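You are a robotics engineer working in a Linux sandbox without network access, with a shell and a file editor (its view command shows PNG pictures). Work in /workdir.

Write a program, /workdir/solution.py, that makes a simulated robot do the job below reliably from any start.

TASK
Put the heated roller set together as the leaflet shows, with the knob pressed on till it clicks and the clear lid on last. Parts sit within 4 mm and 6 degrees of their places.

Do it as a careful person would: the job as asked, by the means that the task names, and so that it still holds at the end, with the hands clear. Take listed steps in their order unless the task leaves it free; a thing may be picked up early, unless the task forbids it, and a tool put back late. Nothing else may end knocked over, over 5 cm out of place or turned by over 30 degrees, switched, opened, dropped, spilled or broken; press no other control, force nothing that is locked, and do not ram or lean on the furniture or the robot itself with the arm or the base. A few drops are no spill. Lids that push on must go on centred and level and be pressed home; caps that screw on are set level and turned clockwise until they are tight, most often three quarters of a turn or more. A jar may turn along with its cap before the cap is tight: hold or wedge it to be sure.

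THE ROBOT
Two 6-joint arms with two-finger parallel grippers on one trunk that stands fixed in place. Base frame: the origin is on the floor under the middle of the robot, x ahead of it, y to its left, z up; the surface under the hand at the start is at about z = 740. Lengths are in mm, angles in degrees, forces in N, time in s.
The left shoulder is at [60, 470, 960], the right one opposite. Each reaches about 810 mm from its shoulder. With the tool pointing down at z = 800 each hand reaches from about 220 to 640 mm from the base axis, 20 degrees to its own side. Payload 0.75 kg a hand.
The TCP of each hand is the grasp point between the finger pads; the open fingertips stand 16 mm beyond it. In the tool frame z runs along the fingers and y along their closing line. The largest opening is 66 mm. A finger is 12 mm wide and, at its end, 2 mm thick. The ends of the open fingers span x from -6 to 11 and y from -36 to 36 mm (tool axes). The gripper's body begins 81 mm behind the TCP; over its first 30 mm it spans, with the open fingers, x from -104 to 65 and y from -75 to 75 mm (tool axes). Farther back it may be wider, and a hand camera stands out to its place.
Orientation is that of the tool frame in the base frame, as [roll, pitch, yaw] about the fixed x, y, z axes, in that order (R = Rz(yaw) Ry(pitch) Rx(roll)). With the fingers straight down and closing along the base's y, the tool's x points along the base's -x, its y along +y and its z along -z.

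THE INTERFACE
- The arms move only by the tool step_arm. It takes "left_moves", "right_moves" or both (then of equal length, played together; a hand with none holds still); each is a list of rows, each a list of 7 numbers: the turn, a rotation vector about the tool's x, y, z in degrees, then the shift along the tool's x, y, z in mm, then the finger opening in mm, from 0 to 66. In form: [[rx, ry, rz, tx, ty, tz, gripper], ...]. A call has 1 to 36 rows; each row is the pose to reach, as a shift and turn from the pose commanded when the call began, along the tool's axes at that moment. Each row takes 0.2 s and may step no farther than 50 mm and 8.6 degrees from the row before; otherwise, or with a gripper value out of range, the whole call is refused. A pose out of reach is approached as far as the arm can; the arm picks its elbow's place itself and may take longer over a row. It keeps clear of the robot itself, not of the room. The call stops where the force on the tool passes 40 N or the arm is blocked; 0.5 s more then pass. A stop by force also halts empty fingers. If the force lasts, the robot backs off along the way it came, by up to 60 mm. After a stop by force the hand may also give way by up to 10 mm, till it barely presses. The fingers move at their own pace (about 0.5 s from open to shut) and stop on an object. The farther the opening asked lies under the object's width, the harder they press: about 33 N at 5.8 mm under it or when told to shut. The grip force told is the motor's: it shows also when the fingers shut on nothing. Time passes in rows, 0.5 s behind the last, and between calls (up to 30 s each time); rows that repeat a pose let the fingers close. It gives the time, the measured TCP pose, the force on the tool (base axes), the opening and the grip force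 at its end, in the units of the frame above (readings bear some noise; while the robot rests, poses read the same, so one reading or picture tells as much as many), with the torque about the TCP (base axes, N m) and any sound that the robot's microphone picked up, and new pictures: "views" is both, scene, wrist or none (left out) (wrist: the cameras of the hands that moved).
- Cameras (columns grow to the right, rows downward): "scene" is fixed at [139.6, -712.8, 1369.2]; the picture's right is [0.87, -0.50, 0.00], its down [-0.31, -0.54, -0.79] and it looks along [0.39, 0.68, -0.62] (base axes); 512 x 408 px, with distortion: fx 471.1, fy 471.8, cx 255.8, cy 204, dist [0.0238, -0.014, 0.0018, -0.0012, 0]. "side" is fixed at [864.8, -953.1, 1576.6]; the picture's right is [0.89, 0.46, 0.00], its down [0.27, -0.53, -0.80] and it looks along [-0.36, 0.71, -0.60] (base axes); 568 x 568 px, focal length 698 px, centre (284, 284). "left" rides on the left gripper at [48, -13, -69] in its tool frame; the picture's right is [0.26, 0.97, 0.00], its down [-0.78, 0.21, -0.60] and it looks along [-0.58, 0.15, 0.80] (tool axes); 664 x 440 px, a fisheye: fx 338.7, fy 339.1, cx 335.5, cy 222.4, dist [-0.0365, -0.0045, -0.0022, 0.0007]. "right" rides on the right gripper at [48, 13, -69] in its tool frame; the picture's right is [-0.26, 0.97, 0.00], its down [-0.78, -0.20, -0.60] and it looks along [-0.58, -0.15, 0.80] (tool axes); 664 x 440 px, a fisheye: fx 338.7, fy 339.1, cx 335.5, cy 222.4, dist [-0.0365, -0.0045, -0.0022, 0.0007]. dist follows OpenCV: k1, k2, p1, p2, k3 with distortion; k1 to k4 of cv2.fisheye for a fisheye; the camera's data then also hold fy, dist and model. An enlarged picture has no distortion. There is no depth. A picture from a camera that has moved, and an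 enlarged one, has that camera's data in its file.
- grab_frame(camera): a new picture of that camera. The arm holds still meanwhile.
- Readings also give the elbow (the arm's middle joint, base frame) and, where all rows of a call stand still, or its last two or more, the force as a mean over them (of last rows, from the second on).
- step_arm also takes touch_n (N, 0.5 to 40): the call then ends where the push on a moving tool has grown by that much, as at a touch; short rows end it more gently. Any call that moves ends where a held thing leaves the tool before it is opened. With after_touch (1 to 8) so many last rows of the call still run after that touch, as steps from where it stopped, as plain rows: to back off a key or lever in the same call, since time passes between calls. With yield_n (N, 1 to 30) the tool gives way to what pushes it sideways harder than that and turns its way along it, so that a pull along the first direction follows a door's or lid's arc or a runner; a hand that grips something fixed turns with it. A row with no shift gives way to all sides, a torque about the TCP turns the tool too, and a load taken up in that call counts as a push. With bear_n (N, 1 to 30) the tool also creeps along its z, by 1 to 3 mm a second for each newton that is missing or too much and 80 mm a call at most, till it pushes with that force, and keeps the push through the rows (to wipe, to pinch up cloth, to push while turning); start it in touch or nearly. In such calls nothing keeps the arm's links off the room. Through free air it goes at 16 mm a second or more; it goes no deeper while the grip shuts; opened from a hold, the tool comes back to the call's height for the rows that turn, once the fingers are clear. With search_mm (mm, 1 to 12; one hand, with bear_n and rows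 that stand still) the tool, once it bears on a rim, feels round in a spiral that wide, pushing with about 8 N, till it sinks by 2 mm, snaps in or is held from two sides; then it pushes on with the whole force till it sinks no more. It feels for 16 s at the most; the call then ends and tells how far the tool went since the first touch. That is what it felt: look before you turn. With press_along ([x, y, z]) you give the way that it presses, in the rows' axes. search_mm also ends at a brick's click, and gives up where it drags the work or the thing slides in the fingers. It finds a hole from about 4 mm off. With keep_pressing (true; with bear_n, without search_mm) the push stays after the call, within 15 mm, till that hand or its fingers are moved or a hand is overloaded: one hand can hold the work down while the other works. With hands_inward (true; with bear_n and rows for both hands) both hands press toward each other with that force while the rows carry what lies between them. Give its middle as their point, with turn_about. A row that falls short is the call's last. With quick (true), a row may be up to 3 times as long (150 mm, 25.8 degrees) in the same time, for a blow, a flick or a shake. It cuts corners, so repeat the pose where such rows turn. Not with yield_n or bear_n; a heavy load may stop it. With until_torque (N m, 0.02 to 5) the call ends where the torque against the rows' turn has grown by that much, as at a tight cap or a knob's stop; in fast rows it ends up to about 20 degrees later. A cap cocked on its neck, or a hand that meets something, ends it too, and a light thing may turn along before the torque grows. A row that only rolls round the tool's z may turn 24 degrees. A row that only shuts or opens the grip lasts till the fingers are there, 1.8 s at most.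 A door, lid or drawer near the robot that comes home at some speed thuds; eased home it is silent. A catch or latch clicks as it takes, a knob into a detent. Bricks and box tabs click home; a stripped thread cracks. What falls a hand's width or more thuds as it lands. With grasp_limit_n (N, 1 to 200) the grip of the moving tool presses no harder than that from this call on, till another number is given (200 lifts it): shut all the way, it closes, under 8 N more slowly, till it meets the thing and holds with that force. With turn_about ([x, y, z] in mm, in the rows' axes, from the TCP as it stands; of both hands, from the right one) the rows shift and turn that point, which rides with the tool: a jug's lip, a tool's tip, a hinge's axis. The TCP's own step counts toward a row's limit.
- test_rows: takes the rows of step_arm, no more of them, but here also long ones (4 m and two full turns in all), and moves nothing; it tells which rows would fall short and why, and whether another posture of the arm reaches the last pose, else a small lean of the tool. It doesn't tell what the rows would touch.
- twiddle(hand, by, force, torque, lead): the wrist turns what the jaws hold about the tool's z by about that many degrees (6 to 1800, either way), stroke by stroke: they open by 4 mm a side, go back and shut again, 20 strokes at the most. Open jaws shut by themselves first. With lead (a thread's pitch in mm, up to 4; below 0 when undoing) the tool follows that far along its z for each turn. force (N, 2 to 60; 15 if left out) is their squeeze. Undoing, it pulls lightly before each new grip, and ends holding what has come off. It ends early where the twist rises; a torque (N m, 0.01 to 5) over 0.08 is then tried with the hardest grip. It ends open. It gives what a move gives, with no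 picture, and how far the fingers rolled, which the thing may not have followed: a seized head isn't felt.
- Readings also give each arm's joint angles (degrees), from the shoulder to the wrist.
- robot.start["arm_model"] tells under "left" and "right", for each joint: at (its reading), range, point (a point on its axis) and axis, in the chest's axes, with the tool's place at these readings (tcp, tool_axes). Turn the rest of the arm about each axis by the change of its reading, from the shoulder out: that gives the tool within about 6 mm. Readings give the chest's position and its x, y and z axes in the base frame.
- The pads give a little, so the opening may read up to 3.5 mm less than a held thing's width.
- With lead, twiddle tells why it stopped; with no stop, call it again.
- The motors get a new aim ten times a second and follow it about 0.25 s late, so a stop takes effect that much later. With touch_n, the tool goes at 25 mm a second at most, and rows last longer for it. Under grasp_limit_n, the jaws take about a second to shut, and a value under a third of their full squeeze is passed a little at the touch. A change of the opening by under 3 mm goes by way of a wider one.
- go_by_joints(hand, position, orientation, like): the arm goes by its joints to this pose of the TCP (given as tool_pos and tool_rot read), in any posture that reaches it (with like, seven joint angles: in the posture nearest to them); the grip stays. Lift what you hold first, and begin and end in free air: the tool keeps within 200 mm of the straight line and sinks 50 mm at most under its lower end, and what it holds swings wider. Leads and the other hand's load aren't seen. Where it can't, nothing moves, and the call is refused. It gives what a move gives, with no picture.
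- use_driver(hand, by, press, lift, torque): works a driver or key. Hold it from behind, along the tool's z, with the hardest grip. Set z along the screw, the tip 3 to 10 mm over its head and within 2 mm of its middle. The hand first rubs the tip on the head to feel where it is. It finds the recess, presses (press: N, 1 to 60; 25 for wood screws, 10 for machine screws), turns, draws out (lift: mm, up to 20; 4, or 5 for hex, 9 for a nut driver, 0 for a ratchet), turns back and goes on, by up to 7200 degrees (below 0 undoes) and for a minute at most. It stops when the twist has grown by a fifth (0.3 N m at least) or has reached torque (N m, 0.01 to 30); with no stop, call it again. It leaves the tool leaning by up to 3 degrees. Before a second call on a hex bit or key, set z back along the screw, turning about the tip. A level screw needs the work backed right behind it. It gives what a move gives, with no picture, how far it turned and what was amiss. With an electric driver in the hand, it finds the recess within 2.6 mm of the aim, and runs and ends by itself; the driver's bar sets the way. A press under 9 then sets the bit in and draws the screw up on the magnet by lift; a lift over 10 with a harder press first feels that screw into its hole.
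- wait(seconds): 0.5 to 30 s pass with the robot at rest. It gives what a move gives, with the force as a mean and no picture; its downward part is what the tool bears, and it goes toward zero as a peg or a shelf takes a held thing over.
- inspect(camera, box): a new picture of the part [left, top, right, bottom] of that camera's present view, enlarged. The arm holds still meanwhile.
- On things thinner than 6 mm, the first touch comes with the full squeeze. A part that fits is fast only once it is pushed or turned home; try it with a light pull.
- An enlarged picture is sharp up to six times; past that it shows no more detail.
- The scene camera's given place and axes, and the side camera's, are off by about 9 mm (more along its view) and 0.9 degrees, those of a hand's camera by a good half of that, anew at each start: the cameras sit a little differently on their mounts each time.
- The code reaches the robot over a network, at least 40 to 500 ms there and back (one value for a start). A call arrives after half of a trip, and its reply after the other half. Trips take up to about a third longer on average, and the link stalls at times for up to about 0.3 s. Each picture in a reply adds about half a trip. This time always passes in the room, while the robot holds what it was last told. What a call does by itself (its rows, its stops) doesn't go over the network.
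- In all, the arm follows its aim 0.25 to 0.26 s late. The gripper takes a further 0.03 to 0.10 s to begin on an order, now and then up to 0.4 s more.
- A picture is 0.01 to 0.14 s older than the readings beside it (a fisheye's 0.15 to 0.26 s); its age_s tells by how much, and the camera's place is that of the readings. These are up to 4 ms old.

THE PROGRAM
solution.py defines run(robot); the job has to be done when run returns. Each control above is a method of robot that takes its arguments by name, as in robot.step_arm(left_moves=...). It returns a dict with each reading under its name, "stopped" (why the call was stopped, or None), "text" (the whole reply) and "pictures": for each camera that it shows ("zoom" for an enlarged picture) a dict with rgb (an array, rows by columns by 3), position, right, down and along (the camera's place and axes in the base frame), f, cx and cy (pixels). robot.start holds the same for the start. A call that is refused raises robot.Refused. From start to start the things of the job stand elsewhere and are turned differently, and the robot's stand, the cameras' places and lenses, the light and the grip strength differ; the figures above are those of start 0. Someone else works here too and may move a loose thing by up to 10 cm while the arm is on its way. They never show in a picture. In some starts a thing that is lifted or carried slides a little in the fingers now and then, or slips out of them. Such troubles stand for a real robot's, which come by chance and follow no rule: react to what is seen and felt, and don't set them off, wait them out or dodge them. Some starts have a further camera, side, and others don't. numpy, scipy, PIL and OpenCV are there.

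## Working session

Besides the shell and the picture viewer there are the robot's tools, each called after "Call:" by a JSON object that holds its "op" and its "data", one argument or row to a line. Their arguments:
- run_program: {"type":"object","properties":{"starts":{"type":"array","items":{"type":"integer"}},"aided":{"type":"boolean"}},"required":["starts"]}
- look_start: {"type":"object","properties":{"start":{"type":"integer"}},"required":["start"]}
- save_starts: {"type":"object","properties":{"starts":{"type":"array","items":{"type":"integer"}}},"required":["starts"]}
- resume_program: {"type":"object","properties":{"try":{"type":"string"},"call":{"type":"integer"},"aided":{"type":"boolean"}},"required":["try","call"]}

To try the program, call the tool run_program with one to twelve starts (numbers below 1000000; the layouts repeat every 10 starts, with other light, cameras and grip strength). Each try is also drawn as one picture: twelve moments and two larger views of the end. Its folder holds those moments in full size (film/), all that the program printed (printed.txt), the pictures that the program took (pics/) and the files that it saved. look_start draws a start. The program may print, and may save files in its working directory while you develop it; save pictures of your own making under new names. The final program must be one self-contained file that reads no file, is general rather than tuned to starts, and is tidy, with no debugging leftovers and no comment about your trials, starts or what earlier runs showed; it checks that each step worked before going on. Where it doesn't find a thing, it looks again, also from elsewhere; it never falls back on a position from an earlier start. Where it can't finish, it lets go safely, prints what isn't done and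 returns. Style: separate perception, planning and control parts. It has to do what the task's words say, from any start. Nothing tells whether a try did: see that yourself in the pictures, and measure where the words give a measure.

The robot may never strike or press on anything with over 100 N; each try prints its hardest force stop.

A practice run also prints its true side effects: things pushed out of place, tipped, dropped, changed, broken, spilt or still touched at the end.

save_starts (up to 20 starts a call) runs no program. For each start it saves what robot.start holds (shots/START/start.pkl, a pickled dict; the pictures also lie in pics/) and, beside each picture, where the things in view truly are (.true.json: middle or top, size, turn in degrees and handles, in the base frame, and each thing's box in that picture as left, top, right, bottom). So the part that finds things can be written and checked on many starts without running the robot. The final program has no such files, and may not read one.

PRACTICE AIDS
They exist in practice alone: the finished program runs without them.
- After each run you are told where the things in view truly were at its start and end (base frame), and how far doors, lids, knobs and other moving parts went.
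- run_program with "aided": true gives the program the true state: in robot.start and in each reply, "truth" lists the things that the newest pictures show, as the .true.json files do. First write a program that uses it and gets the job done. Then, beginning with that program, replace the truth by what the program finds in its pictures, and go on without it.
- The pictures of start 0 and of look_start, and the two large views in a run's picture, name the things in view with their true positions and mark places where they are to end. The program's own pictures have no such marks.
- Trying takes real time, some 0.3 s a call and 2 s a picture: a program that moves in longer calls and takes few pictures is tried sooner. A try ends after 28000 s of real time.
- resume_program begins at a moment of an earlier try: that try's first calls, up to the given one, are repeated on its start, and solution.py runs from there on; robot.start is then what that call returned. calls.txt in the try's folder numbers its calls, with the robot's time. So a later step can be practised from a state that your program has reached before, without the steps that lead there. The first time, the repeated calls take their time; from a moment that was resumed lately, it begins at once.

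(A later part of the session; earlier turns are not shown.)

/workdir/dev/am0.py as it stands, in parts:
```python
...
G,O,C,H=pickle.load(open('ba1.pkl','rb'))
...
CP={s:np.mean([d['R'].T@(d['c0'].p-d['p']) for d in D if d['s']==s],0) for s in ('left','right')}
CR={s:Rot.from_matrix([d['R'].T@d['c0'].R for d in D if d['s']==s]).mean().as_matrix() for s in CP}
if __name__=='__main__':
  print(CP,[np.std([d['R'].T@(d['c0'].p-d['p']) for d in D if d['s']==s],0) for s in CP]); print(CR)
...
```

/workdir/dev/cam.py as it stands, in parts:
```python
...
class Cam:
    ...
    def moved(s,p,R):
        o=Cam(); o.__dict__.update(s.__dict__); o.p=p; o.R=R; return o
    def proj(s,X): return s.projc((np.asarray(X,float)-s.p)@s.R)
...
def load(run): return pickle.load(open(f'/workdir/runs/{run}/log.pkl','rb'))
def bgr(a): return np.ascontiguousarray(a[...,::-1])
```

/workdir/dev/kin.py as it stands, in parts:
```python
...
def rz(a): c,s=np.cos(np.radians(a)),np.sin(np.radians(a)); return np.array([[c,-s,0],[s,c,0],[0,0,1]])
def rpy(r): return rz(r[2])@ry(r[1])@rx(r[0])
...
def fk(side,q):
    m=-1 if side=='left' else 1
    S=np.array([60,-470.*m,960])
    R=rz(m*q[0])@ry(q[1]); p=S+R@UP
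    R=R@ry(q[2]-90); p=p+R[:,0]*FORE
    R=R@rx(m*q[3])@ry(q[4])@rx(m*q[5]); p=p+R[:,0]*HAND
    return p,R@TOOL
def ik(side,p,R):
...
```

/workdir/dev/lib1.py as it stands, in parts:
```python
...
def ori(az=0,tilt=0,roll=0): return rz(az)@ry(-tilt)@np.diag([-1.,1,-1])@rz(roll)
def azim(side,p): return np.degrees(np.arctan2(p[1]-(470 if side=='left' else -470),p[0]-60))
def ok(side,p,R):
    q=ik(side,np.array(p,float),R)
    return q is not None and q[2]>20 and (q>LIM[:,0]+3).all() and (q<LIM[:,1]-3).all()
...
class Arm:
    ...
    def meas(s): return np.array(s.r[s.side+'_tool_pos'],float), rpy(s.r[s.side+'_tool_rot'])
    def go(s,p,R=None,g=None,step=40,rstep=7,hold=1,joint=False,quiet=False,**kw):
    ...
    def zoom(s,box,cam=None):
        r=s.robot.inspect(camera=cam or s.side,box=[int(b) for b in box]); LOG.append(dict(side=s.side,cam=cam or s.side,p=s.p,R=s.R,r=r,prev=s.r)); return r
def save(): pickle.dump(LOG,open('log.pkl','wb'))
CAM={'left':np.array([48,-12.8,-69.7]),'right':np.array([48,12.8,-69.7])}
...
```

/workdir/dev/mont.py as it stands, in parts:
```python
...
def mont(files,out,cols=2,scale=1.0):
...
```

```bash
cd /workdir/dev; sed -i "s/^L=\[e for e in load.*/ALL=[e for e in load('004_start0') if e['side']!='x']/; 0,/^ALL=/! s/^ALL=.*/L=[e for e in ALL if e['r'].get('pictures')]/" am0.py; head -5 am0.py; time python3 am0.py
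```

```text
from ba0 import *
G,O,C,H=pickle.load(open('ba1.pkl','rb'))
ALL=[e for e in load('004_start0') if e['side']!='x']
L=[e for e in ALL if e['r'].get('pictures')]
def chain(side,q):
{'left': array([ 47.53066868, -12.19603371, -70.05112611]), 'right': array([ 48.53208669,  13.17450623, -68.86794843])} [array([0.79384798, 0.34912282, 0.17424943]), array([0.43805422, 0.23988943, 0.13455165])]
{'left': array([[ 2.55343927e-01, -7.75822594e-01, -5.76973813e-01],
       [ 9.66850021e-01,  2.05337009e-01,  1.51781915e-01],
       [ 7.18238278e-04, -5.96603734e-01,  8.02535650e-01]]), 'right': array([[-2.56606642e-01, -7.75811733e-01, -5.76427954e-01],
       [ 9.66515788e-01, -2.05659554e-01, -1.53464584e-01],
       [ 5.11708827e-04, -5.96506750e-01,  8.02607896e-01]])}
[1, 0, 0, 0] rms [0.32 0.29 0.5  0.06 0.07 0.05]
[ 1.81 -9.32  0.76 -1.23 -3.43]
[[-1.05 -0.95  3.27 -0.03  0.21  0.12]
 [-0.08  0.09 -0.09  0.25  1.61  1.39]
 [-0.    0.   -0.    0.    0.    0.  ]
 [-0.    0.   -0.   -0.    0.    0.  ]
 [-0.   -0.    0.   -0.    0.   -0.  ]]
[[-10.34   4.87  -1.64  -0.15  -4.42   7.41]
 [  0.28  -0.08  -0.11  -0.44   1.56 -11.37]
 [  0.     0.     0.     0.     0.     0.  ]
 [  0.     0.     0.     0.     0.     0.  ]
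 [  0.     0.     0.     0.     0.     0.  ]]
[1, 1, 0, 0] rms [0.3  0.31 0.48 0.06 0.07 0.05]
[ 1.38 -9.86  1.32 -1.26 -3.47]
[[-1.19 -1.59  2.73 -0.03  0.64 -0.46]
 [-0.01  0.22 -0.5   0.24  1.69  0.69]
 [-0.   -0.01  0.1  -0.05 -0.22  0.27]
 [-0.    0.   -0.   -0.   -0.    0.  ]
 [ 0.   -0.   -0.   -0.    0.   -0.  ]]
[[-10.23   4.59  -1.36  -0.14  -4.12   7.  ]
 [  0.28  -0.43   0.11  -0.44   1.56 -10.83]
 [ -0.     0.02  -0.01   0.2    0.02  -0.5 ]
 [  0.     0.     0.     0.     0.     0.  ]
 [  0.     0.     0.     0.     0.     0.  ]]
[1, 1, 1, 0] rms [0.3  0.3  0.47 0.06 0.07 0.05]
[ 1.3  -9.97  1.18 -1.27 -3.45]
[[-0.9  -0.62  2.85 -0.03 -0.07  0.49]
 [ 0.    0.17 -0.5   0.23  1.69  1.89]
 [-0.   -0.01  0.1  -0.05 -0.21  0.47]
 [ 0.   -0.01  0.   -0.01 -0.01 -0.  ]
 [ 0.   -0.    0.    0.    0.    0.  ]]
[[-9.81  3.89 -1.19 -0.15 -3.46  6.1 ]
 [ 0.27 -0.54  0.22 -0.42  1.5  -9.72]
 [ 0.    0.03 -0.02  0.29  0.15 -1.  ]
 [-0.   -0.02 -0.03  0.01 -0.    0.02]
 [ 0.    0.    0.    0.    0.    0.  ]]
[1, 1, 0, 1] rms [0.3  0.31 0.47 0.06 0.07 0.05]
[ 1.4  -9.91  1.34 -1.26 -3.48]
[[-1.2  -1.57  2.74 -0.04  0.62 -0.44]
 [-0.01  0.12 -0.25  0.23  1.59  0.73]
 [ 0.   -0.01  0.09  0.44 -0.26  7.23]
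 [-0.   -0.   -0.   -0.   -0.    0.  ]
 [-0.    0.12 -0.25 -0.06  0.13 -0.4 ]]
[[-10.25   4.62  -1.38  -0.15  -4.16   7.05]
 [  0.27  -0.22   0.05  -0.44  -3.31 -10.91]
 [  0.     0.02  -0.01   0.19  -0.04  -0.66]
 [  0.     0.     0.    -0.    -0.     0.  ]
 [ -0.    -0.22   0.05   0.     4.89   0.01]]
[1, 1, 1, 1] rms [0.3  0.3  0.46 0.06 0.07 0.05]
[  1.32 -10.04   1.21  -1.27  -3.46]
[[-0.96 -0.79  2.82 -0.04  0.04  0.33]
 [ 0.01  0.1  -0.26  0.22  1.6   1.7 ]
 [ 0.   -0.01  0.09  0.44 -0.27  6.57]
 [ 0.   -0.    0.   -0.   -0.01 -0.  ]
 [-0.    0.1  -0.26 -0.06  0.12 -0.36]]
[[-9.84  3.93 -1.21 -0.15 -3.5   6.16]
 [ 0.26 -0.27  0.1  -0.42 -3.42 -9.8 ]
 [ 0.    0.03 -0.02  0.3   0.09  0.33]
 [-0.   -0.02 -0.03  0.01 -0.    0.02]
 [ 0.   -0.27  0.1  -0.    4.94 -0.08]]
real	0m25.356s
user	0m30.270s
sys	0m0.103s
```

```bash
cd /workdir/dev; cat > am1.py <<'E'
from am0 import *
np.set_printoptions(suppress=True,linewidth=200,precision=2)
for s in CP:
    d=[e for e in D if e['s']==s]
    A=np.concatenate([np.c_[e['R'],np.eye(3)] for e in d]); b=np.concatenate([e['c0'].p-e['p'] for e in d]); x=np.linalg.lstsq(A,b,rcond=None)[0]; print(s,x,(A@x-b).std())
    for e in d[:24]: print(e['q'],e['R'].T@(e['c0'].p-e['p'])-CP[s],e['tau'][3:])
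for usegiven in (0,1):
    def f(x,prior=True):
        r=[]; Rb=rz(x[3]); 
        for d in D:
            y=x[5:17] if d['s']=='left' else x[17:]
            p0,R0=fk(d['s'],d['q']); p,R=fk(d['s'],d['q']+y[6:]); Rd=R@R0.T
            cp=p+(d['p']-p0)+(Rd@(d['c0'].p-d['p']) if usegiven else R@CP[d['s']])+R@y[:3]; cR=Rd@d['c0'].R@Rot.from_rotvec(y[3:6],degrees=True).as_matrix()
            seen=d['c'].R.T@(O-d['c'].p)*(1+x[4]/100)
            r.append(np.r_[cp+cR@seen-O-x[:3],3*Rot.from_matrix(Rb@d['c'].R@cR.T).as_rotvec(degrees=True)])
        return np.r_[np.ravel(r),x*.03] if prior else np.array(r)
    x=least_squares(f,np.zeros(29)).x; r=f(x,False)
    print('rms',r.std(0)/[1,1,1,3,3,3]); print(x[:5]); print(x[5:].reshape(4,6))
E
python3 am1.py
```

```text
left [ 47.79 -12.66 -69.65   0.5    0.86   0.38] 0.15737261002189096
[36.5 33.4 50.2  3.4 77.1 57.4] [-0.54  0.18 -0.15] [0.02 0.28 0.02]
[33.3  8.8 90.5  2.7 66.8 20.9] [-0.29  0.5  -0.31] [-0.01  0.24  0.01]
[ 32.1  27.   62.3  -5.6  69.  -75.5] [ 1.25 -0.21  0.04] [-0.    0.29 -0.03]
[45.8 54.6 30.4  0.1 93.3 80. ] [-0.87 -0.24  0.23] [0.07 0.03 0.  ]
[34.9 44.7 51.7  6.2 70.3 67.2] [-0.5   0.01 -0.04] [-0.01  0.19  0.02]
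[ 38.2   9.1 106.8 -27.   36.3 -58.5] [ 1.25 -0.1   0.45] [ 0.12  0.32 -0.04]
[48.  19.  84.5 -6.  65.6 72.2] [-0.32 -0.11 -0.06] [0.13 0.16 0.01]
[ 40.4  -5.4 117.2  -5.4  30.7  74.9] [-0.95 -0.49  0.01] [0.09 0.46 0.04]
[ 25.1   4.2 122.   25.   27.4 -17.7] [-0.13  0.18 -0.26] [-0.11  0.34  0.01]
[ 32.7  30.   66.8   0.7  67.5 -82.6] [ 1.33 -0.24  0.01] [-0.08  0.21 -0.02]
[ 46.9   5.5 110.6  -5.8  34.7  91.8] [-1.06 -0.47 -0.28] [0.1  0.35 0.03]
[ 27.   28.2  83.1   1.4  46.6 -87.1] [ 1.3  -0.11  0.02] [-0.08  0.28 -0.03]
[30.8 29.6 51.1  6.7 87.  20.7] [0.17 0.32 0.11] [-0.06  0.22  0.01]
[ 51.1   7.2 111.2 -32.9  32.4  94.6] [-0.71  0.27  0.18] [0.24 0.27 0.03]
[ 33.2  -8.3 130.4  31.8  23.4  48.6] [-0.66 -0.22  0.01] [-0.07  0.37  0.04]
[35.3 42.1 30.3  2.3 94.9 21.7] [-0.28  0.4  -0.16] [-0.    0.23  0.01]
[35.4  5.4 97.5  8.7 63.  39.1] [-0.37  0.49 -0.12] [-0.05  0.23  0.02]
[ 29.3  13.   92.1  -8.1  48.5 -51. ] [1.22 0.13 0.02] [ 0.02  0.36 -0.03]
[37.4 18.9 72.4  8.4 72.  77.8] [-0.68 -0.37 -0.2 ] [-0.03  0.22  0.02]
[ 59.5  17.   95.2 -14.   37.2 130.2] [-0.6  -0.63  0.11] [0.16 0.32 0.04]
[34.7 20.5 82.8 14.  48.7 82.3] [-0.43 -0.51  0.02] [-0.06  0.34  0.03]
[ 30.2  -1.7 124.1  -2.1  32.2 -43.1] [0.94 0.36 0.23] [-0.03  0.36 -0.02]
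[ 37.4  48.4  39.2  -3.9  78.9 -29.9] [0.43 0.45 0.13] [ 0.01  0.23 -0.01]
[ 32.3  23.7  84.6   7.2  60.1 -16.7] [0.49 0.44 0.02] [-0.09  0.21  0.  ]
right [ 48.48  12.83 -68.82  -0.48   0.3    0.02] 0.15393457786678952
[ 35.5  11.8  99.7  20.   32.9 -68.6] [-0.26  0.12  0.17] [-0.18  0.41 -0.03]
[ 39.6  36.   54.4  -3.9  61.8 -89.6] [-0.81 -0.19 -0.14] [-0.03  0.34 -0.03]
[49.3 22.7 79.6 -6.3 54.7 33.6] [ 0.37  0.3  -0.09] [0.1  0.34 0.01]
[ 48.5  13.4 108.9   4.7  26.   10.3] [-0.14 -0.01 -0.21] [-0.01  0.44  0.01]
[  34.9   21.2   97.    27.2   25.4 -112.2] [-0.74 -0.29  0.21] [-0.19  0.35 -0.04]
[ 43.5  35.8  67.9  -6.8  54.9 -19.2] [-0.2   0.3   0.06] [ 0.04  0.33 -0.02]
[45.8 21.2 97.2 28.7 34.5  4.3] [0.11 0.37 0.13] [-0.15  0.33  0.03]
[48.2 31.2 78.5  4.  34.2 32.8] [ 0.36 -0.01 -0.15] [0.01 0.48 0.03]
[51.9 35.  52.3 -0.3 84.  41. ] [ 0.62 -0.13 -0.12] [0.05 0.16 0.01]
[ 41.5  14.9  95.    3.2  46.7 -16.6] [ 0.35  0.38 -0.22] [-0.04  0.35 -0.  ]
[  38.    33.5   80.9   29.4   25.7 -117.6] [-0.44 -0.25  0.15] [-0.21  0.37 -0.05]
[50.4 28.7 81.9 11.8 39.1 69.6] [ 0.5 -0.3  0.1] [-0.02  0.38  0.04]
[50.7 39.8 46.7 -2.2 85.6 38.9] [ 0.38 -0.17  0.21] [0.07 0.16 0.  ]
[ 44.4  40.5  51.    3.7  50.4 -92.9] [-0.5  -0.38 -0.13] [-0.11  0.45 -0.04]
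[ 36.1  40.2  45.9   3.6  85.1 -32.8] [-0.36  0.17 -0.05] [-0.08  0.17 -0.  ]
[48.1 18.7 90.4 10.  41.   1.1] [-0.01  0.03  0.08] [-0.07  0.42  0.01]
[ 42.7  31.3  67.8  -2.6  49.  -13.3] [-0.15  0.24 -0.09] [ 0.01  0.45 -0.01]
[ 41.9  20.   81.6  -5.8  40.2 -67. ] [-0.51 -0.06  0.1 ] [-0.02  0.47 -0.04]
[38.2 22.6 77.5 27.1 43.5 64.2] [ 0.44 -0.38  0.04] [-0.16  0.4   0.05]
[ 52.8  22.   96.4 -26.9  29.7  35.8] [ 0.42  0.13 -0.1 ] [ 0.16  0.37 -0.  ]
[52.9 51.7 30.6  4.  87.4 65. ] [0.66 0.03 0.02] [0.01 0.16 0.01]
[52.6 36.4 74.2 20.9 37.7 71.4] [ 0.17 -0.32 -0.15] [-0.09  0.37  0.04]
[ 39.7  48.5  31.3   5.   89.8 -48. ] [-0.55  0.24  0.16] [-0.11  0.18 -0.01]
[47.9 27.  85.5 -4.5 47.7 14.2] [0.3  0.19 0.04] [0.05 0.31 0.  ]
rms [0.32 0.29 0.5  0.06 0.07 0.05]
[ 1.81 -9.32  0.76 -1.23 -3.43]
[[ -1.05  -0.95   3.27  -0.03   0.21   0.12]
 [ -0.08   0.09  -0.09   0.25   1.61   1.39]
 [-10.34   4.87  -1.64  -0.15  -4.42   7.4 ]
 [  0.28  -0.08  -0.11  -0.44   1.56 -11.37]]
rms [0.34 0.32 0.55 0.06 0.07 0.05]
[ 1.88 -9.14  0.77 -1.29 -3.41]
[[-0.7   2.13  3.   -0.04 -1.68  2.66]
 [-0.    0.1  -0.08  0.24  1.6   4.57]
 [-9.    2.05 -1.91 -0.1  -1.63  3.66]
 [ 0.26 -0.01 -0.21 -0.46  1.57 -6.65]]
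```

```bash
cd /workdir/dev; cat > am2.py <<'E'
from am0 import *
np.set_printoptions(suppress=True,linewidth=200,precision=2)
for s in CP:
    d=[e for e in D if e['s']==s]
    for j in range(6):
        e=np.array([a['q'][j]-a['qc'][j] for a in d]); A=np.array([[1,a['dir'][j],a['tau'][j]] for a in d]); x=np.linalg.lstsq(A,e,rcond=None)[0]
        print(s,j,x,(A@x-e).std().round(2))
        if s=='left': print('   +',e[A[:,1]>0],'\n   -',e[A[:,1]<0])
E
python3 am2.py
cd /workdir; cat > solution.py <<'E'
import sys; sys.path.insert(0,'/workdir/dev')
from lib1 import *
np.set_printoptions(suppress=True,linewidth=200,precision=2)
def run(robot):
    L=Arm(robot,'left')
    p0=np.array([500,130,930.]); R=ori(azim('left',p0),25)
    L.go(p0,R,joint=True)
    def show(tag):
        p,Rm=L.meas(); print(tag,'cmd',L.p-p0,'meas',p-p0,'dq',ik('left',p,Rm)-ik('left',L.p,L.R),'F',L.r['left_force'],L.r['clock'])
    show('arr')
    for k in range(3):
        L.r=robot.wait(seconds=1+2*k); show('wait')
    for ax in (2,0,1):
        for sg in (1,-1):
            for k in range(7):
                p=L.p.copy(); p[ax]+=2*sg; L.go(p,quiet=True,hold=0); show('xyz'[ax])
    print(L.r['text'])
    save()
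E
```

```text
left 0 [-0.07 -0.26  0.  ] 0.15
   + [-0.1  -0.31 -0.49 -0.3  -0.32 -0.34 -0.5  -0.11 -0.45 -0.33 -0.53 -0.31 -0.21] 
   - [ 0.22  0.15 -0.17  0.42  0.4   0.14  0.08  0.11  0.25  0.39  0.15]
left 1 [-1.32 -0.66  0.23] 0.29
   + [ 0.28 -0.53  0.74 -0.51 -0.43 -0.26 -0.41 -0.28 -0.51 -0.55 -0.6  -0.62 -0.59] 
   - [0.64 1.74 0.48 0.2  0.3  0.61 0.44 0.62 0.69 0.17 0.78]
left 2 [-2.11 -0.23  0.61] 0.51
   + [-0.19 -0.87 -0.19  0.08 -0.27 -0.08 -0.31 -0.22 -0.02 -0.14  0.01 -0.31] 
   - [-0.8   0.68 -1.44  0.52  0.23  0.49  0.42  0.73  0.66  0.89  0.8   0.78]
left 3 [ 0.48 -0.08 -3.24] 0.25
   + [ 0.27  0.08  0.25  0.03 -0.17  1.25  0.58  0.42  1.34  0.59  0.53  0.37  0.45] 
   - [ 0.61  0.58  0.56  0.45  0.27 -0.29  0.54  0.85  0.08  0.45  0.27]
left 4 [ 0.56 -0.09 -1.75] 0.23
   + [ 0.18  0.7   0.03  0.26  0.21  0.03 -0.12 -0.17 -0.22 -0.04] 
   - [ 0.87  0.17  0.35 -0.1  -0.12  0.08  0.33  0.04 -0.23 -0.08  0.17 -0.02 -0.02  0.16]
left 5 [-0.14 -0.12 -4.09] 0.38
   + [-0.24 -0.22 -0.44  0.38 -0.41 -0.27  0.23 -0.92 -0.82 -0.48 -0.29 -0.6 ] 
   - [-0.01  0.29  0.   -0.17 -0.23  0.08  0.27 -1.2   0.48 -0.1   0.16  0.32]
right 0 [ 0.06 -0.24  0.  ] 0.12
right 1 [-1.48 -0.64  0.27] 0.32
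right 2 [ 0.42 -0.31 -0.2 ] 0.61
right 3 [-0.29 -0.17  0.49] 0.28
right 4 [ 0.38 -0.05  0.03] 0.38
right 5 [ 0.09 -0.3   1.73] 0.29
```

Call:
{"op": "run_program", "data": {
  "starts": [0]
}}

```text
start 0: the program ran to its end; ended at 51 s after 46 calls; force stops 0; side effects: none; picture: runs/005_start0/film.png
truly, at the start (base frame, mm): large hair roller middle [561.0, -350.0, 771.0], turned -102.0 degrees; large hair roller middle [729.0, -191.0, 758.0], turned -101.0 degrees; large hair roller middle [455.0, -190.0, 779.0], turned -10.0 degrees; large hair roller middle [443.0, -368.0, 771.0], turned 4.0 degrees; medium hair roller middle [641.0, -239.0, 779.0], turned -177.0 degrees; medium hair roller middle [321.0, 186.0, 771.0], turned 23.0 degrees; medium hair roller middle [563.0, -238.0, 779.0], turned 49.0 degrees; small hair roller middle [320.0, -216.0, 771.0], turned -49.0 degrees; small hair roller middle [371.0, -369.0, 752.0], turned 10.0 degrees; small hair roller middle [601.0, -166.0, 779.0], turned -5.0 degrees; clip rack middle [407.0, -106.0, 761.0], turned -96.0 degrees; claw clip middle [371.0, 124.0, 767.0], turned 3.0 degrees; claw clip middle [327.0, 53.0, 759.0], turned -104.0 degrees; claw clip middle [578.0, 267.0, 767.0], turned 130.0 degrees; claw clip middle [408.0, 36.0, 767.0], turned -127.0 degrees; clear heater lid middle [546.0, 384.0, 800.0], turned -179.0 degrees
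truly, at the end (base frame, mm): large hair roller middle [561.0, -350.0, 771.0], turned -102.0 degrees; large hair roller middle [729.0, -191.0, 758.0], turned -101.0 degrees; large hair roller middle [455.0, -190.0, 779.0], turned -10.0 degrees; large hair roller middle [443.0, -368.0, 771.0], turned 4.0 degrees; medium hair roller middle [641.0, -239.0, 779.0], turned -177.0 degrees; medium hair roller middle [321.0, 186.0, 771.0], turned 23.0 degrees; medium hair roller middle [563.0, -238.0, 779.0], turned 49.0 degrees; small hair roller middle [320.0, -216.0, 771.0], turned -49.0 degrees; small hair roller middle [371.0, -369.0, 752.0], turned 10.0 degrees; small hair roller middle [601.0, -166.0, 779.0], turned -5.0 degrees; clip rack middle [407.0, -106.0, 761.0], turned -96.0 degrees; claw clip middle [371.0, 124.0, 767.0], turned 3.0 degrees; claw clip middle [327.0, 53.0, 759.0], turned -104.0 degrees; claw clip middle [578.0, 267.0, 767.0], turned 130.0 degrees; claw clip middle [408.0, 36.0, 767.0], turned -127.0 degrees; clear heater lid middle [546.0, 384.0, 800.0], turned -179.0 degrees
 [-0.38  0.99 -0.34  0.63  0.35 -0.6 ] F [3.4, -2.6, -0.5] 36.2
x cmd [2. 0. 0.] meas [ 3.6  1.9 -7.8] dq [-0.42  1.02 -0.42  0.6   0.4  -0.52] F [4.3, -3.0, 0.0] 37.1
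x cmd [0. 0. 0.] meas [ 1.8  2.5 -7. ] dq [-0.49  0.93 -0.42  0.65  0.5  -0.61] F [3.5, -2.6, -0.5] 38.0
y cmd [0. 2. 0.] meas [ 0.1  3.6 -7.4] dq [-0.28  0.8  -0.13  0.53  0.33 -0.35] F [3.8, -2.1, 0.2] 38.9
y cmd [0. 4. 0.] meas [-0.7  4.  -8.3] dq [-0.06  0.92 -0.15  0.41  0.22 -0.07] F [3.3, -3.2, 0.2] 39.8
y cmd [0. 6. 0.] meas [-1.5  4.6 -7.4] dq [ 0.13  0.91 -0.29  0.29  0.39  0.19] F [2.9, -3.3, -1.0] 40.6
y cmd [0. 8. 0.] meas [-2.   4.7 -7.7] dq [ 0.28  1.07 -0.5   0.46  0.43  0.02] F [3.2, -2.6, 0.0] 41.5
y cmd [ 0. 10.  0.] meas [-2.6  6.5 -7.6] dq [ 0.34  0.99 -0.39  0.42  0.4   0.11] F [3.8, -3.7, -1.2] 42.4
y cmd [ 0. 12.  0.] meas [-2.6  9.4 -7.8] dq [ 0.26  0.85 -0.09  0.47  0.14 -0.01] F [3.0, -2.7, -0.1] 43.3
y cmd [ 0. 14.  0.] meas [-2.1 10.2 -6.8] dq [ 0.34  0.94 -0.41  0.42  0.27  0.1 ] F [3.6, -2.7, -0.5] 44.2
y cmd [ 0. 12.  0.] meas [-2.1 10.3 -6.8] dq [ 0.13  0.71 -0.03  0.54  0.13 -0.17] F [1.4, -1.8, -0.6] 45.1
y cmd [ 0. 10.  0.] meas [-2.1 10.5 -6.7] dq [-0.04  0.46  0.36  0.51 -0.01 -0.31] F [0.3, 0.1, -0.1] 46.0
y cmd [0. 8. 0.] meas [-1.9 10.7 -6. ] dq [-0.28  0.25  0.54  0.63  0.12 -0.6 ] F [-1.5, 0.3, -1.1] 46.9
y cmd [0. 6. 0.] meas [-0.6  9.9 -3.2] dq [-0.45  0.03  0.4   0.63  0.29 -0.57] F [-2.1, 1.3, -1.1] 47.8
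y cmd [0. 4. 0.] meas [-0.6  8.1 -1.7] dq [-0.47 -0.25  0.63  0.65  0.02 -0.6 ] F [-2.2, 2.3, -1.0] 48.7
y cmd [0. 2. 0.] meas [-0.9  5.6  0.3] dq [-0.4  -0.46  0.64  0.61  0.02 -0.51] F [-3.2, 2.7, -0.4] 49.6
y cmd [0. 0. 0.] meas [-0.8  4.1  0.7] dq [-0.45 -0.53  0.68  0.64  0.06 -0.58] F [-3.1, 3.1, -0.1] 50.5
clock: 50.5
left_tool_pos: [499.2, 134.1, 930.7]
left_tool_rot: [-179.6, 24.8, 142.6]
left_force: [-3.1, 3.1, -0.1]
left_moment: [-0.05, -0.02, -0.02]
left_gripper_width: 65.9
left_finger_force: 0.0
left_joint angles: [37.3, 25.7, 0.0, 82.2, 0.6, 47.3, -0.6]
left_elbow: [206.1, 359.3, 1203.9]
right_tool_pos: [358.4, -214.1, 1061.2]
right_tool_rot: [-179.1, -0.8, -179.7]
right_force: [0.7, 0.5, 0.1]
right_moment: [0.0, 0.02, -0.01]
right_gripper_width: 65.9
right_finger_force: 0.1
right_joint angles: [40.7, 7.3, 0.0, 80.6, -0.1, 93.3, 40.3]
right_elbow: [134.0, -407.1, 1250.1]
left joints allow a turn about the tool's z of: [170.0, -170.0]
chest position: [-0.2, 0.1, 960.0]
chest axes: [[1.0, 0.0, 0.0], [0.0, 1.0, 0.0], [0.0, 0.0, 1.0]]
```

```bash
cd /workdir; head -34 runs/005_start0/printed.txt | cut -c1-150
```

```text
left cmd [500. 130. 930.] err [-1.  -0.9 -6.1] [0.1 1.  0.1] F [2.9, -2.7, -0.6] None t 2.2 q [37.7, 27.1, 0.0, 81.1, 0.5, 47.8, 0.0] []
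arr cmd [0. 0. 0.] meas [-1.  -0.9 -6.1] dq [-0.03  0.79 -0.34  0.61  0.45 -0.07] F [2.9, -2.7, -0.6] 2.2
wait cmd [0. 0. 0.] meas [-1.  -0.8 -6. ] dq [-0.03  0.77 -0.33  0.61  0.46 -0.08] F [3.6, -2.0, 0.4] 3.9
wait cmd [0. 0. 0.] meas [-1.1 -0.5 -5.7] dq [-0.06  0.7  -0.28  0.62  0.48 -0.11] F [2.9, -2.6, -0.3] 7.6
wait cmd [0. 0. 0.] meas [-1.2 -0.5 -5. ] dq [-0.01  0.64 -0.32  0.46  0.58  0.04] F [2.2, -0.9, -0.4] 13.3
z cmd [0. 0. 2.] meas [-1.2 -0.5 -4.9] dq [-0.01  0.76 -0.13  0.46  0.27  0.04] F [0.7, -1.8, -0.9] 14.2
z cmd [0. 0. 4.] meas [-1.7 -0.1 -5. ] dq [-0.01  0.81  0.17  0.46  0.01  0.04] F [3.0, -2.7, -1.1] 15.1
z cmd [0. 0. 6.] meas [-2.5  0.6 -5.3] dq [-0.02  0.9   0.4   0.47 -0.    0.03] F [1.4, -1.0, -1.6] 15.9
z cmd [0. 0. 8.] meas [-2.8  0.9 -5.1] dq [-0.02  0.98  0.61  0.47 -0.19  0.03] F [0.8, -0.7, -1.5] 16.8
z cmd [ 0.  0. 10.] meas [-3.6  1.4 -3.2] dq [-0.01  0.85  0.81  0.46 -0.16  0.04] F [0.6, -0.7, -2.3] 17.7
z cmd [ 0.  0. 12.] meas [-4.1  2.  -1.3] dq [-0.03  0.8   0.85  0.47  0.05  0.02] F [-0.1, 0.3, -1.9] 18.6
z cmd [ 0.  0. 14.] meas [-4.1  1.9  0.7] dq [-0.02  0.81  0.85  0.46  0.05  0.04] F [-0.2, -0.8, -0.9] 19.5
z cmd [ 0.  0. 12.] meas [-3.4  1.6  1.9] dq [-0.05  0.66  0.5   0.48  0.34  0.01] F [-0.5, -0.4, -0.5] 20.4
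z cmd [ 0.  0. 10.] meas [-2.6  0.9  2.4] dq [-0.04  0.57  0.24  0.47  0.39  0.02] F [0.8, -0.9, -0.4] 21.3
z cmd [0. 0. 8.] meas [-1.6  0.2  3.1] dq [-0.04  0.38  0.15  0.47  0.17  0.01] F [1.0, -1.5, 0.2] 22.2
z cmd [0. 0. 6.] meas [-0.9 -0.5  3.6] dq [-0.03  0.27 -0.08  0.46  0.21  0.03] F [1.1, -1.6, 0.3] 23.1
z cmd [0. 0. 4.] meas [-0.3 -1.   4. ] dq [-0.02  0.17 -0.34  0.46  0.37  0.03] F [1.6, -1.2, -0.4] 23.9
z cmd [0. 0. 2.] meas [-0.2 -0.8  3. ] dq [-0.05  0.05 -0.32  0.48  0.36 -0.01] F [1.0, -1.2, 0.7] 24.8
z cmd [0. 0. 0.] meas [-0.3 -0.5  1.3] dq [-0.07 -0.07 -0.15  0.49  0.21 -0.04] F [1.1, -1.1, 1.8] 25.7
x cmd [2. 0. 0.] meas [-0.4 -0.4  1. ] dq [ 0.07 -0.32  0.31  0.41  0.12  0.15] F [-1.7, 0.3, 0.1] 26.6
x cmd [4. 0. 0.] meas [-0.4 -0.5  1.2] dq [ 0.2  -0.58  0.65  0.45  0.12  0.05] F [-3.9, 2.4, 0.3] 27.5
x cmd [6. 0. 0.] meas [ 0.9 -1.3  0.9] dq [ 0.32 -0.57  0.71  0.38  0.06  0.21] F [-4.0, 2.7, 0.2] 28.4
x cmd [8. 0. 0.] meas [ 2.5 -1.1  0.7] dq [ 0.33 -0.65  0.88  0.37 -0.03  0.23] F [-3.8, 1.3, -0.6] 29.2
x cmd [10.  0.  0.] meas [ 4.9 -2.   1.1] dq [ 0.37 -0.56  0.69  0.41 -0.02  0.15] F [-2.7, 2.1, 0.4] 30.1
x cmd [12.  0.  0.] meas [ 6.7 -0.9  1.4] dq [ 0.28 -0.69  0.81  0.46  0.08  0.03] F [-3.9, 2.2, -0.5] 31.0
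x cmd [14.  0.  0.] meas [ 9.6 -1.1  1.3] dq [ 0.23 -0.52  0.56  0.48  0.17 -0.02] F [-4.0, 2.3, -0.2] 31.9
x cmd [12.  0.  0.] meas [ 9.8 -1.2  1.4] dq [ 0.08 -0.17 -0.05  0.56  0.43 -0.21] F [0.1, 0.0, 0.5] 32.7
x cmd [10.  0.  0.] meas [ 9.5 -1.  -0.2] dq [-0.02  0.11 -0.17  0.49  0.17 -0.26] F [1.6, -1.9, 0.9] 33.6
x cmd [8. 0. 0.] meas [ 8.8  0.  -1.8] dq [-0.21  0.44 -0.5   0.59  0.46 -0.49] F [2.4, -1.9, 0.8] 34.5
x cmd [6. 0. 0.] meas [ 7.9  0.5 -3.8] dq [-0.33  0.78 -0.71  0.66  0.54 -0.66] F [2.1, -1.9, -0.3] 35.4
x cmd [4. 0. 0.] meas [ 5.2  1.7 -8. ] dq [-0.38  0.99 -0.34  0.63  0.35 -0.6 ] F [3.4, -2.6, -0.5] 36.2
x cmd [2. 0. 0.] meas [ 3.6  1.9 -7.8] dq [-0.42  1.02 -0.42  0.6   0.4  -0.52] F [4.3, -3.0, 0.0] 37.1
x cmd [0. 0. 0.] meas [ 1.8  2.5 -7. ] dq [-0.49  0.93 -0.42  0.65  0.5  -0.61] F [3.5, -2.6, -0.5] 38.0
y cmd [0. 2. 0.] meas [ 0.1  3.6 -7.4] dq [-0.28  0.8  -0.13  0.53  0.33 -0.35] F [3.8, -2.1, 0.2] 38.9
```

```bash
cd /workdir/dev; cat > am3.py <<'E'
from am0 import *
np.set_printoptions(suppress=True,linewidth=200,precision=3)
CR0={s:CR[s] for s in CR}; CP0={'left':np.array([47.8,-12.7,-69.6]),'right':np.array([48.4,12.8,-68.9])}
def campose(s,y,p,R):
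    q=ik(s,p,R); pt,Rt=fk(s,q+y[6:])
    return pt+Rt@(CP0[s]+y[:3]),Rt@CR0[s]@Rot.from_rotvec(y[3:6],degrees=True).as_matrix()
def f(x,prior=True):
    r=[]; Rb=rz(x[3])
    for d in D:
        y=x[5:17] if d['s']=='left' else x[17:]
        cp,cR=campose(d['s'],y,d['p'],d['R'])
        seen=d['c'].R.T@(O-d['c'].p)*58/59.97
        r.append(np.r_[cp+cR@seen-O-x[:3],6*Rot.from_matrix(Rb@d['c'].R@cR.T).as_rotvec(degrees=True)]/.4)
    sg=np.r_[[100]*5,([3.5]*3+[.4]*3+[1,1,1,2,2,4])*2]
    return np.r_[np.ravel(r),x/sg] if prior else np.array(r)*.4
res=least_squares(f,np.zeros(29)); x=res.x; r=f(x,False)
print('rms',r.std(0)/[1,1,1,6,6,6]); print(x[:5]); print(x[5:].reshape(4,6)); print(np.sqrt(np.diag(np.linalg.inv(res.J.T@res.J if hasattr(res,'J') else res.jac.T@res.jac))))
pickle.dump(dict(left=x[5:17],right=x[17:],CR=CR0,CP=CP0),open('cal0.pkl','wb'))
P=(np.c_[G[:,1:3],0*H]*58/59.97)@rz(x[3]).T+O+x[:3]; print(P)
E
python3 am3.py
cd /workdir; cat > solution.py <<'E'
import sys; sys.path.insert(0,'/workdir/dev')
from lib1 import *
from cam import *
def run(robot):
    L=Arm(robot,'left'); A=Arm(robot,'right')
    sc=Cam(robot.start['pictures']['side'])
    p=np.array([620,-480,930.]); v=p-sc.p; v/=np.linalg.norm(v)
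    z=np.cross(v,[0,0,1]); z/=np.linalg.norm(z); z*=np.sign(z[0])
    R0=np.stack([v,np.cross(z,v),z],1)
    A.go([450,-450,1050],ori(0,30),joint=True)
    for roll,g in ((0,66),(0,20),(-90,66),(90,20),(45,66)):
        R=R0@rz(roll)
        A.go(p,R,g=g,joint=True,hold=4)
        c=sc.proj(p-60*z); A.zoom([c[0]-100,c[1]-100,c[0]+100,c[1]+100],'side')
    A.go([450,-450,1050],ori(0,30),g=66,joint=True)
    def look(A,X,az,tilt,dist,zb=70,roll=0):
        R=ori(az,tilt,roll); d=np.array([-.2,0.1 if A.side=='left' else -.1,1]); d/=np.linalg.norm(d)
        p=np.array(X)-R@(CAM[A.side]+d*dist)
        if not ok(A.side,p,R): print('no',X,az,tilt,p); return
        A.go([A.p[0],A.p[1],max(A.p[2],900)],hold=0) if ok(A.side,[A.p[0],A.p[1],max(A.p[2],900)],A.R) else None
        q=np.array([p[0],p[1],max(p[2],900)])
        if ok(A.side,q,R): A.go(q,R,joint=True,hold=0)
        r=A.go(p,R,joint=True,hold=3,views='wrist'); c=Cam(r['pictures'][A.side]).proj(X)
        A.zoom([c[0]-zb,max(0,c[1]-zb),c[0]+zb,max(0,c[1]-zb)+2*zb])
    for az,t in ((-10,0),(80,10),(30,35),(90,40)): look(A,[407,-106,761],az,t,170,100)
    for az,t in ((45,30),(30,20)): look(A,[530,-5,794],az,t,190,100)
    look(A,[460,-10,790],50,20,150,50); look(A,[460,-10,790],30,40,150,50)
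    look(A,[371,-369,752],0,0,170,80); look(A,[371,-369,752],80,10,170,80)
    A.go([300,-400,1050],ori(0,0),joint=True)
    for az,t in ((-90,0),(-90,35),(0,0),(-45,20)): look(L,[371,124,767],az,t,160,55)
    save()
E
```

```text
rms [0.344 0.338 0.493 0.063 0.066 0.048]
[ 1.829 -9.571  0.638 -1.228 -0.   ]
[[-1.265 -0.421  2.674 -0.025  0.232  0.165]
 [-0.048  0.045 -0.048  0.266  1.564  1.418]
 [-7.678 -0.701 -1.977 -0.117  0.761  0.513]
 [ 0.243 -0.098 -0.078 -0.437  1.581 -2.761]]
[  0.242   0.284   0.432   0.03  100.      0.16    0.345   0.429   0.015   0.237   0.318   0.03    0.057   0.069   0.019   0.036   0.398   0.161   0.315   0.456   0.017   0.237   0.318   0.023
   0.085   0.099   0.02    0.039   0.398]
[[614.681 154.393 793.638]
 [614.512  96.381 793.638]
 [614.373  38.386 793.638]
 [614.277 -19.606 793.638]
 [561.637 157.568 793.638]
 [561.493 104.544 793.638]
 [561.364  51.55  793.638]
 [511.602 157.691 793.638]
 [511.454 104.676 793.638]
 [511.326  51.709 793.638]]
```

Call:
{"op": "run_program", "data": {
  "starts": [0],
  "aided": true
}}

```text
start 0: the program ran to its end; ended at 120 s after 73 calls; force stops 0; side effects: none; picture: runs/006_start0/film.png
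truly, at the start (base frame, mm): large hair roller middle [561.0, -350.0, 771.0], turned -102.0 degrees; large hair roller middle [729.0, -191.0, 758.0], turned -101.0 degrees; large hair roller middle [455.0, -190.0, 779.0], turned -10.0 degrees; large hair roller middle [443.0, -368.0, 771.0], turned 4.0 degrees; medium hair roller middle [641.0, -239.0, 779.0], turned -177.0 degrees; medium hair roller middle [321.0, 186.0, 771.0], turned 23.0 degrees; medium hair roller middle [563.0, -238.0, 779.0], turned 49.0 degrees; small hair roller middle [320.0, -216.0, 771.0], turned -49.0 degrees; small hair roller middle [371.0, -369.0, 752.0], turned 10.0 degrees; small hair roller middle [601.0, -166.0, 779.0], turned -5.0 degrees; clip rack middle [407.0, -106.0, 761.0], turned -96.0 degrees; claw clip middle [371.0, 124.0, 767.0], turned 3.0 degrees; claw clip middle [327.0, 53.0, 759.0], turned -104.0 degrees; claw clip middle [578.0, 267.0, 767.0], turned 130.0 degrees; claw clip middle [408.0, 36.0, 767.0], turned -127.0 degrees; clear heater lid middle [546.0, 384.0, 800.0], turned -179.0 degrees
truly, at the end (base frame, mm): large hair roller middle [561.0, -350.0, 771.0], turned -102.0 degrees; large hair roller middle [729.0, -191.0, 758.0], turned -101.0 degrees; large hair roller middle [455.0, -190.0, 779.0], turned -10.0 degrees; large hair roller middle [443.0, -368.0, 771.0], turned 4.0 degrees; medium hair roller middle [641.0, -239.0, 779.0], turned -177.0 degrees; medium hair roller middle [321.0, 186.0, 771.0], turned 23.0 degrees; medium hair roller middle [563.0, -238.0, 779.0], turned 49.0 degrees; small hair roller middle [320.0, -216.0, 771.0], turned -49.0 degrees; small hair roller middle [371.0, -369.0, 752.0], turned 10.0 degrees; small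 hair roller middle [601.0, -166.0, 779.0], turned -5.0 degrees; clip rack middle [407.0, -106.0, 761.0], turned -96.0 degrees; claw clip middle [371.0, 124.0, 767.0], turned 3.0 degrees; claw clip middle [327.0, 53.0, 759.0], turned -104.0 degrees; claw clip middle [578.0, 267.0, 767.0], turned 130.0 degrees; claw clip middle [408.0, 36.0, 767.0], turned -127.0 degrees; clear heater lid middle [546.0, 384.0, 800.0], turned -179.0 degrees
1, 17.9] []
right cmd [ 385.8 -365.2  848.2] err [2.9 3.8 2.9] [ 0.6 -0.6  0. ] F [0.6, 0.4, 1.2] None t 86.0 q [18.0, 10.7, 0.0, 119.4, 0.5, 49.2, 17.6] []
right cmd [ 385.8 -365.2  900. ] err [-2.5  2.2 -7.5] [0.2 1.  0.1] F [-0.4, 0.1, -1.3] None t 87.5 q [18.0, 5.9, 0.0, 116.3, 0.6, 58.7, 17.6] []
right cmd [ 366.9 -370.4  900. ] err [ 0.6  3.6 -0.2] [ 0.3  0.2 -0. ] F [2.5, 0.4, -0.1] None t 90.5 q [12.7, -0.2, 0.0, 123.3, 11.8, 53.7, -74.1] []
right cmd [ 366.9 -370.4  849.3] err [2.3 3.9 2.7] [ 0.7 -0.4  0.2] F [-0.1, 1.4, 1.2] None t 92.2 q [12.5, 5.8, 0.0, 127.1, 14.4, 43.6, -78.0] []
right cmd [ 300. -400. 1050.] err [-1.3 -1.6 -4.6] [0.3 0.9 0.2] F [0.0, -0.9, -1.8] None t 96.1 q [15.6, -20.3, 0.0, 113.5, 0.5, 87.6, 15.3] []
left cmd [346.7  68.  973.7] err [ 0.2 -0.3 -0.2] [ 0.1 -0.3 -0. ] F [-0.4, 0.1, 0.5] None t 97.0 q [54.6, 29.3, 0.0, 64.3, -0.2, 87.6, 54.3] []
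left cmd [368.2 107.2 900. ] err [-1.8 -1.7 -6. ] [0.5 0.3 0.1] F [3.3, -4.3, -0.4] None t 100.5 q [50.0, 28.6, 0.0, 81.1, -0.1, 70.9, -39.9] []
left cmd [368.2 107.2 853.4] err [ 0.7 -2.1  5.7] [-0.7 -0.5 -0.1] F [0.5, -0.2, 1.1] None t 102.1 q [49.7, 30.6, 0.0, 84.8, 0.0, 63.7, -40.4] []
left cmd [368.2 107.2 900. ] err [-3.1  2.5 -9.2] [ 0.7  0.7 -0.1] F [0.0, 0.4, -2.1] None t 103.6 q [49.7, 28.4, 0.0, 82.2, 0.0, 70.6, -40.4] []
left cmd [368.2 159.8 900. ] err [-0.9 -3.2 -2.6] [ 0.3  0.5 -0.4] F [2.7, -2.1, -0.1] None t 105.6 q [32.8, 13.1, 0.0, 113.0, 44.8, 43.4, -88.2] []
left cmd [368.2 159.8 847.4] err [ 0.  -4.2  7.6] [-0.6 -0.4 -0.3] F [0.7, -0.8, 1.7] None t 107.3 q [32.8, 18.3, 0.0, 115.9, 53.4, 37.4, -99.0] []
left cmd [368.2 159.8 900. ] err [-5.4  0.1 -5.8] [ 0.3  0.8 -0.4] F [-1.1, 0.7, -2.1] None t 108.8 q [32.7, 12.7, 0.0, 114.4, 45.6, 43.0, -88.9] []
left cmd [387.8 121.2 900. ] err [-0.9  2.8  2.9] [-0.3 -0.1 -0.2] F [-2.8, 3.1, -0.4] None t 112.8 q [46.6, 27.5, 0.0, 81.2, 0.2, 71.1, 46.2] []
left cmd [387.8 121.2 853.4] err [1.8 0.  7. ] [-0.7 -0.6 -0.2] F [0.6, -0.1, 1.1] None t 114.5 q [46.6, 30.8, 0.0, 84.2, 0.1, 64.1, 46.3] []
left cmd [387.8 121.2 900. ] err [ -1.8   4.2 -10.3] [ 0.7  0.8 -0.2] F [0.5, -0.4, -2.4] None t 115.9 q [46.6, 28.8, 0.0, 81.5, 0.1, 70.8, 46.3] []
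left cmd [359.2 131.8 900. ] err [ 1.9  0.9 -2.5] [0.2 0.5 0.8] F [2.6, -1.9, -0.1] None t 118.2 q [48.9, 13.3, 0.0, 107.1, -2.1, 40.1, 6.1] []
left cmd [359.2 131.8 854. ] err [ 2.7 -0.6  7.2] [-0.7 -0.4  0.4] F [0.3, 1.3, 1.8] None t 119.9 q [48.9, 16.9, 0.0, 110.3, -2.5, 32.0, 6.2] []
```

```bash
cd /workdir/dev; cat > v1.py <<'E'
from cam import *; from mont import mont
K=pickle.load(open('cal0.pkl','rb'))
def truetool(s,r): return fk(s,ik(s,np.array(r[s+'_tool_pos']),rpy(r[s+'_tool_rot']))+K[s][6:])
def truecam(s,r,pic):
    p,R=truetool(s,r); y=K[s]
    return Cam(pic).moved(p+R@(K['CP'][s]+y[:3]),R@K['CR'][s]@Rot.from_rotvec(y[3:6],degrees=True).as_matrix())
if __name__=='__main__':
    L=load('006_start0'); ims=[]
    for e,ax in zip([e for e in L if e.get('cam')=='side'][:4],(1,1,0,0)):
        c=Cam(e['r']['pictures']['zoom']); p,R=truetool('right',e['prev'])
        Z,Y=np.meshgrid(np.arange(-170,40,.3),np.arange(-115,115,.3))
        uv=c.proj(p+Z[...,None]*R[:,2]+Y[...,None]*R[:,ax]).astype(np.float32)
        im=bgr(cv2.remap(c.rgb,uv[...,0],uv[...,1],cv2.INTER_LINEAR)); im=(255*(im/255.)**.5).astype(np.uint8)
        for z in range(-160,40,20): x=int((z+170)/.3); cv2.line(im,(x,0),(x,999),(0,255,255) if z else (0,0,255),1); cv2.putText(im,str(z),(x+2,12),0,.4,(0,0,255))
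        for y in range(-100,120,20): x=int((y+115)/.3); cv2.line(im,(0,x),(999,x),(0,255,255) if y else (0,0,255),1); cv2.putText(im,str(y),(2,x-2),0,.4,(0,0,255))
        ims.append(im)
    mont(ims,'m.png',2,1)
    mont([bgr(e['r']['pictures']['zoom']['rgb']) for e in L if e.get('cam') in ('left','right')],'m2.png',4,.72)
E
python3 v1.py; grep '^no' ../runs/006_start0/printed.txt
```

```text
(no output)
```

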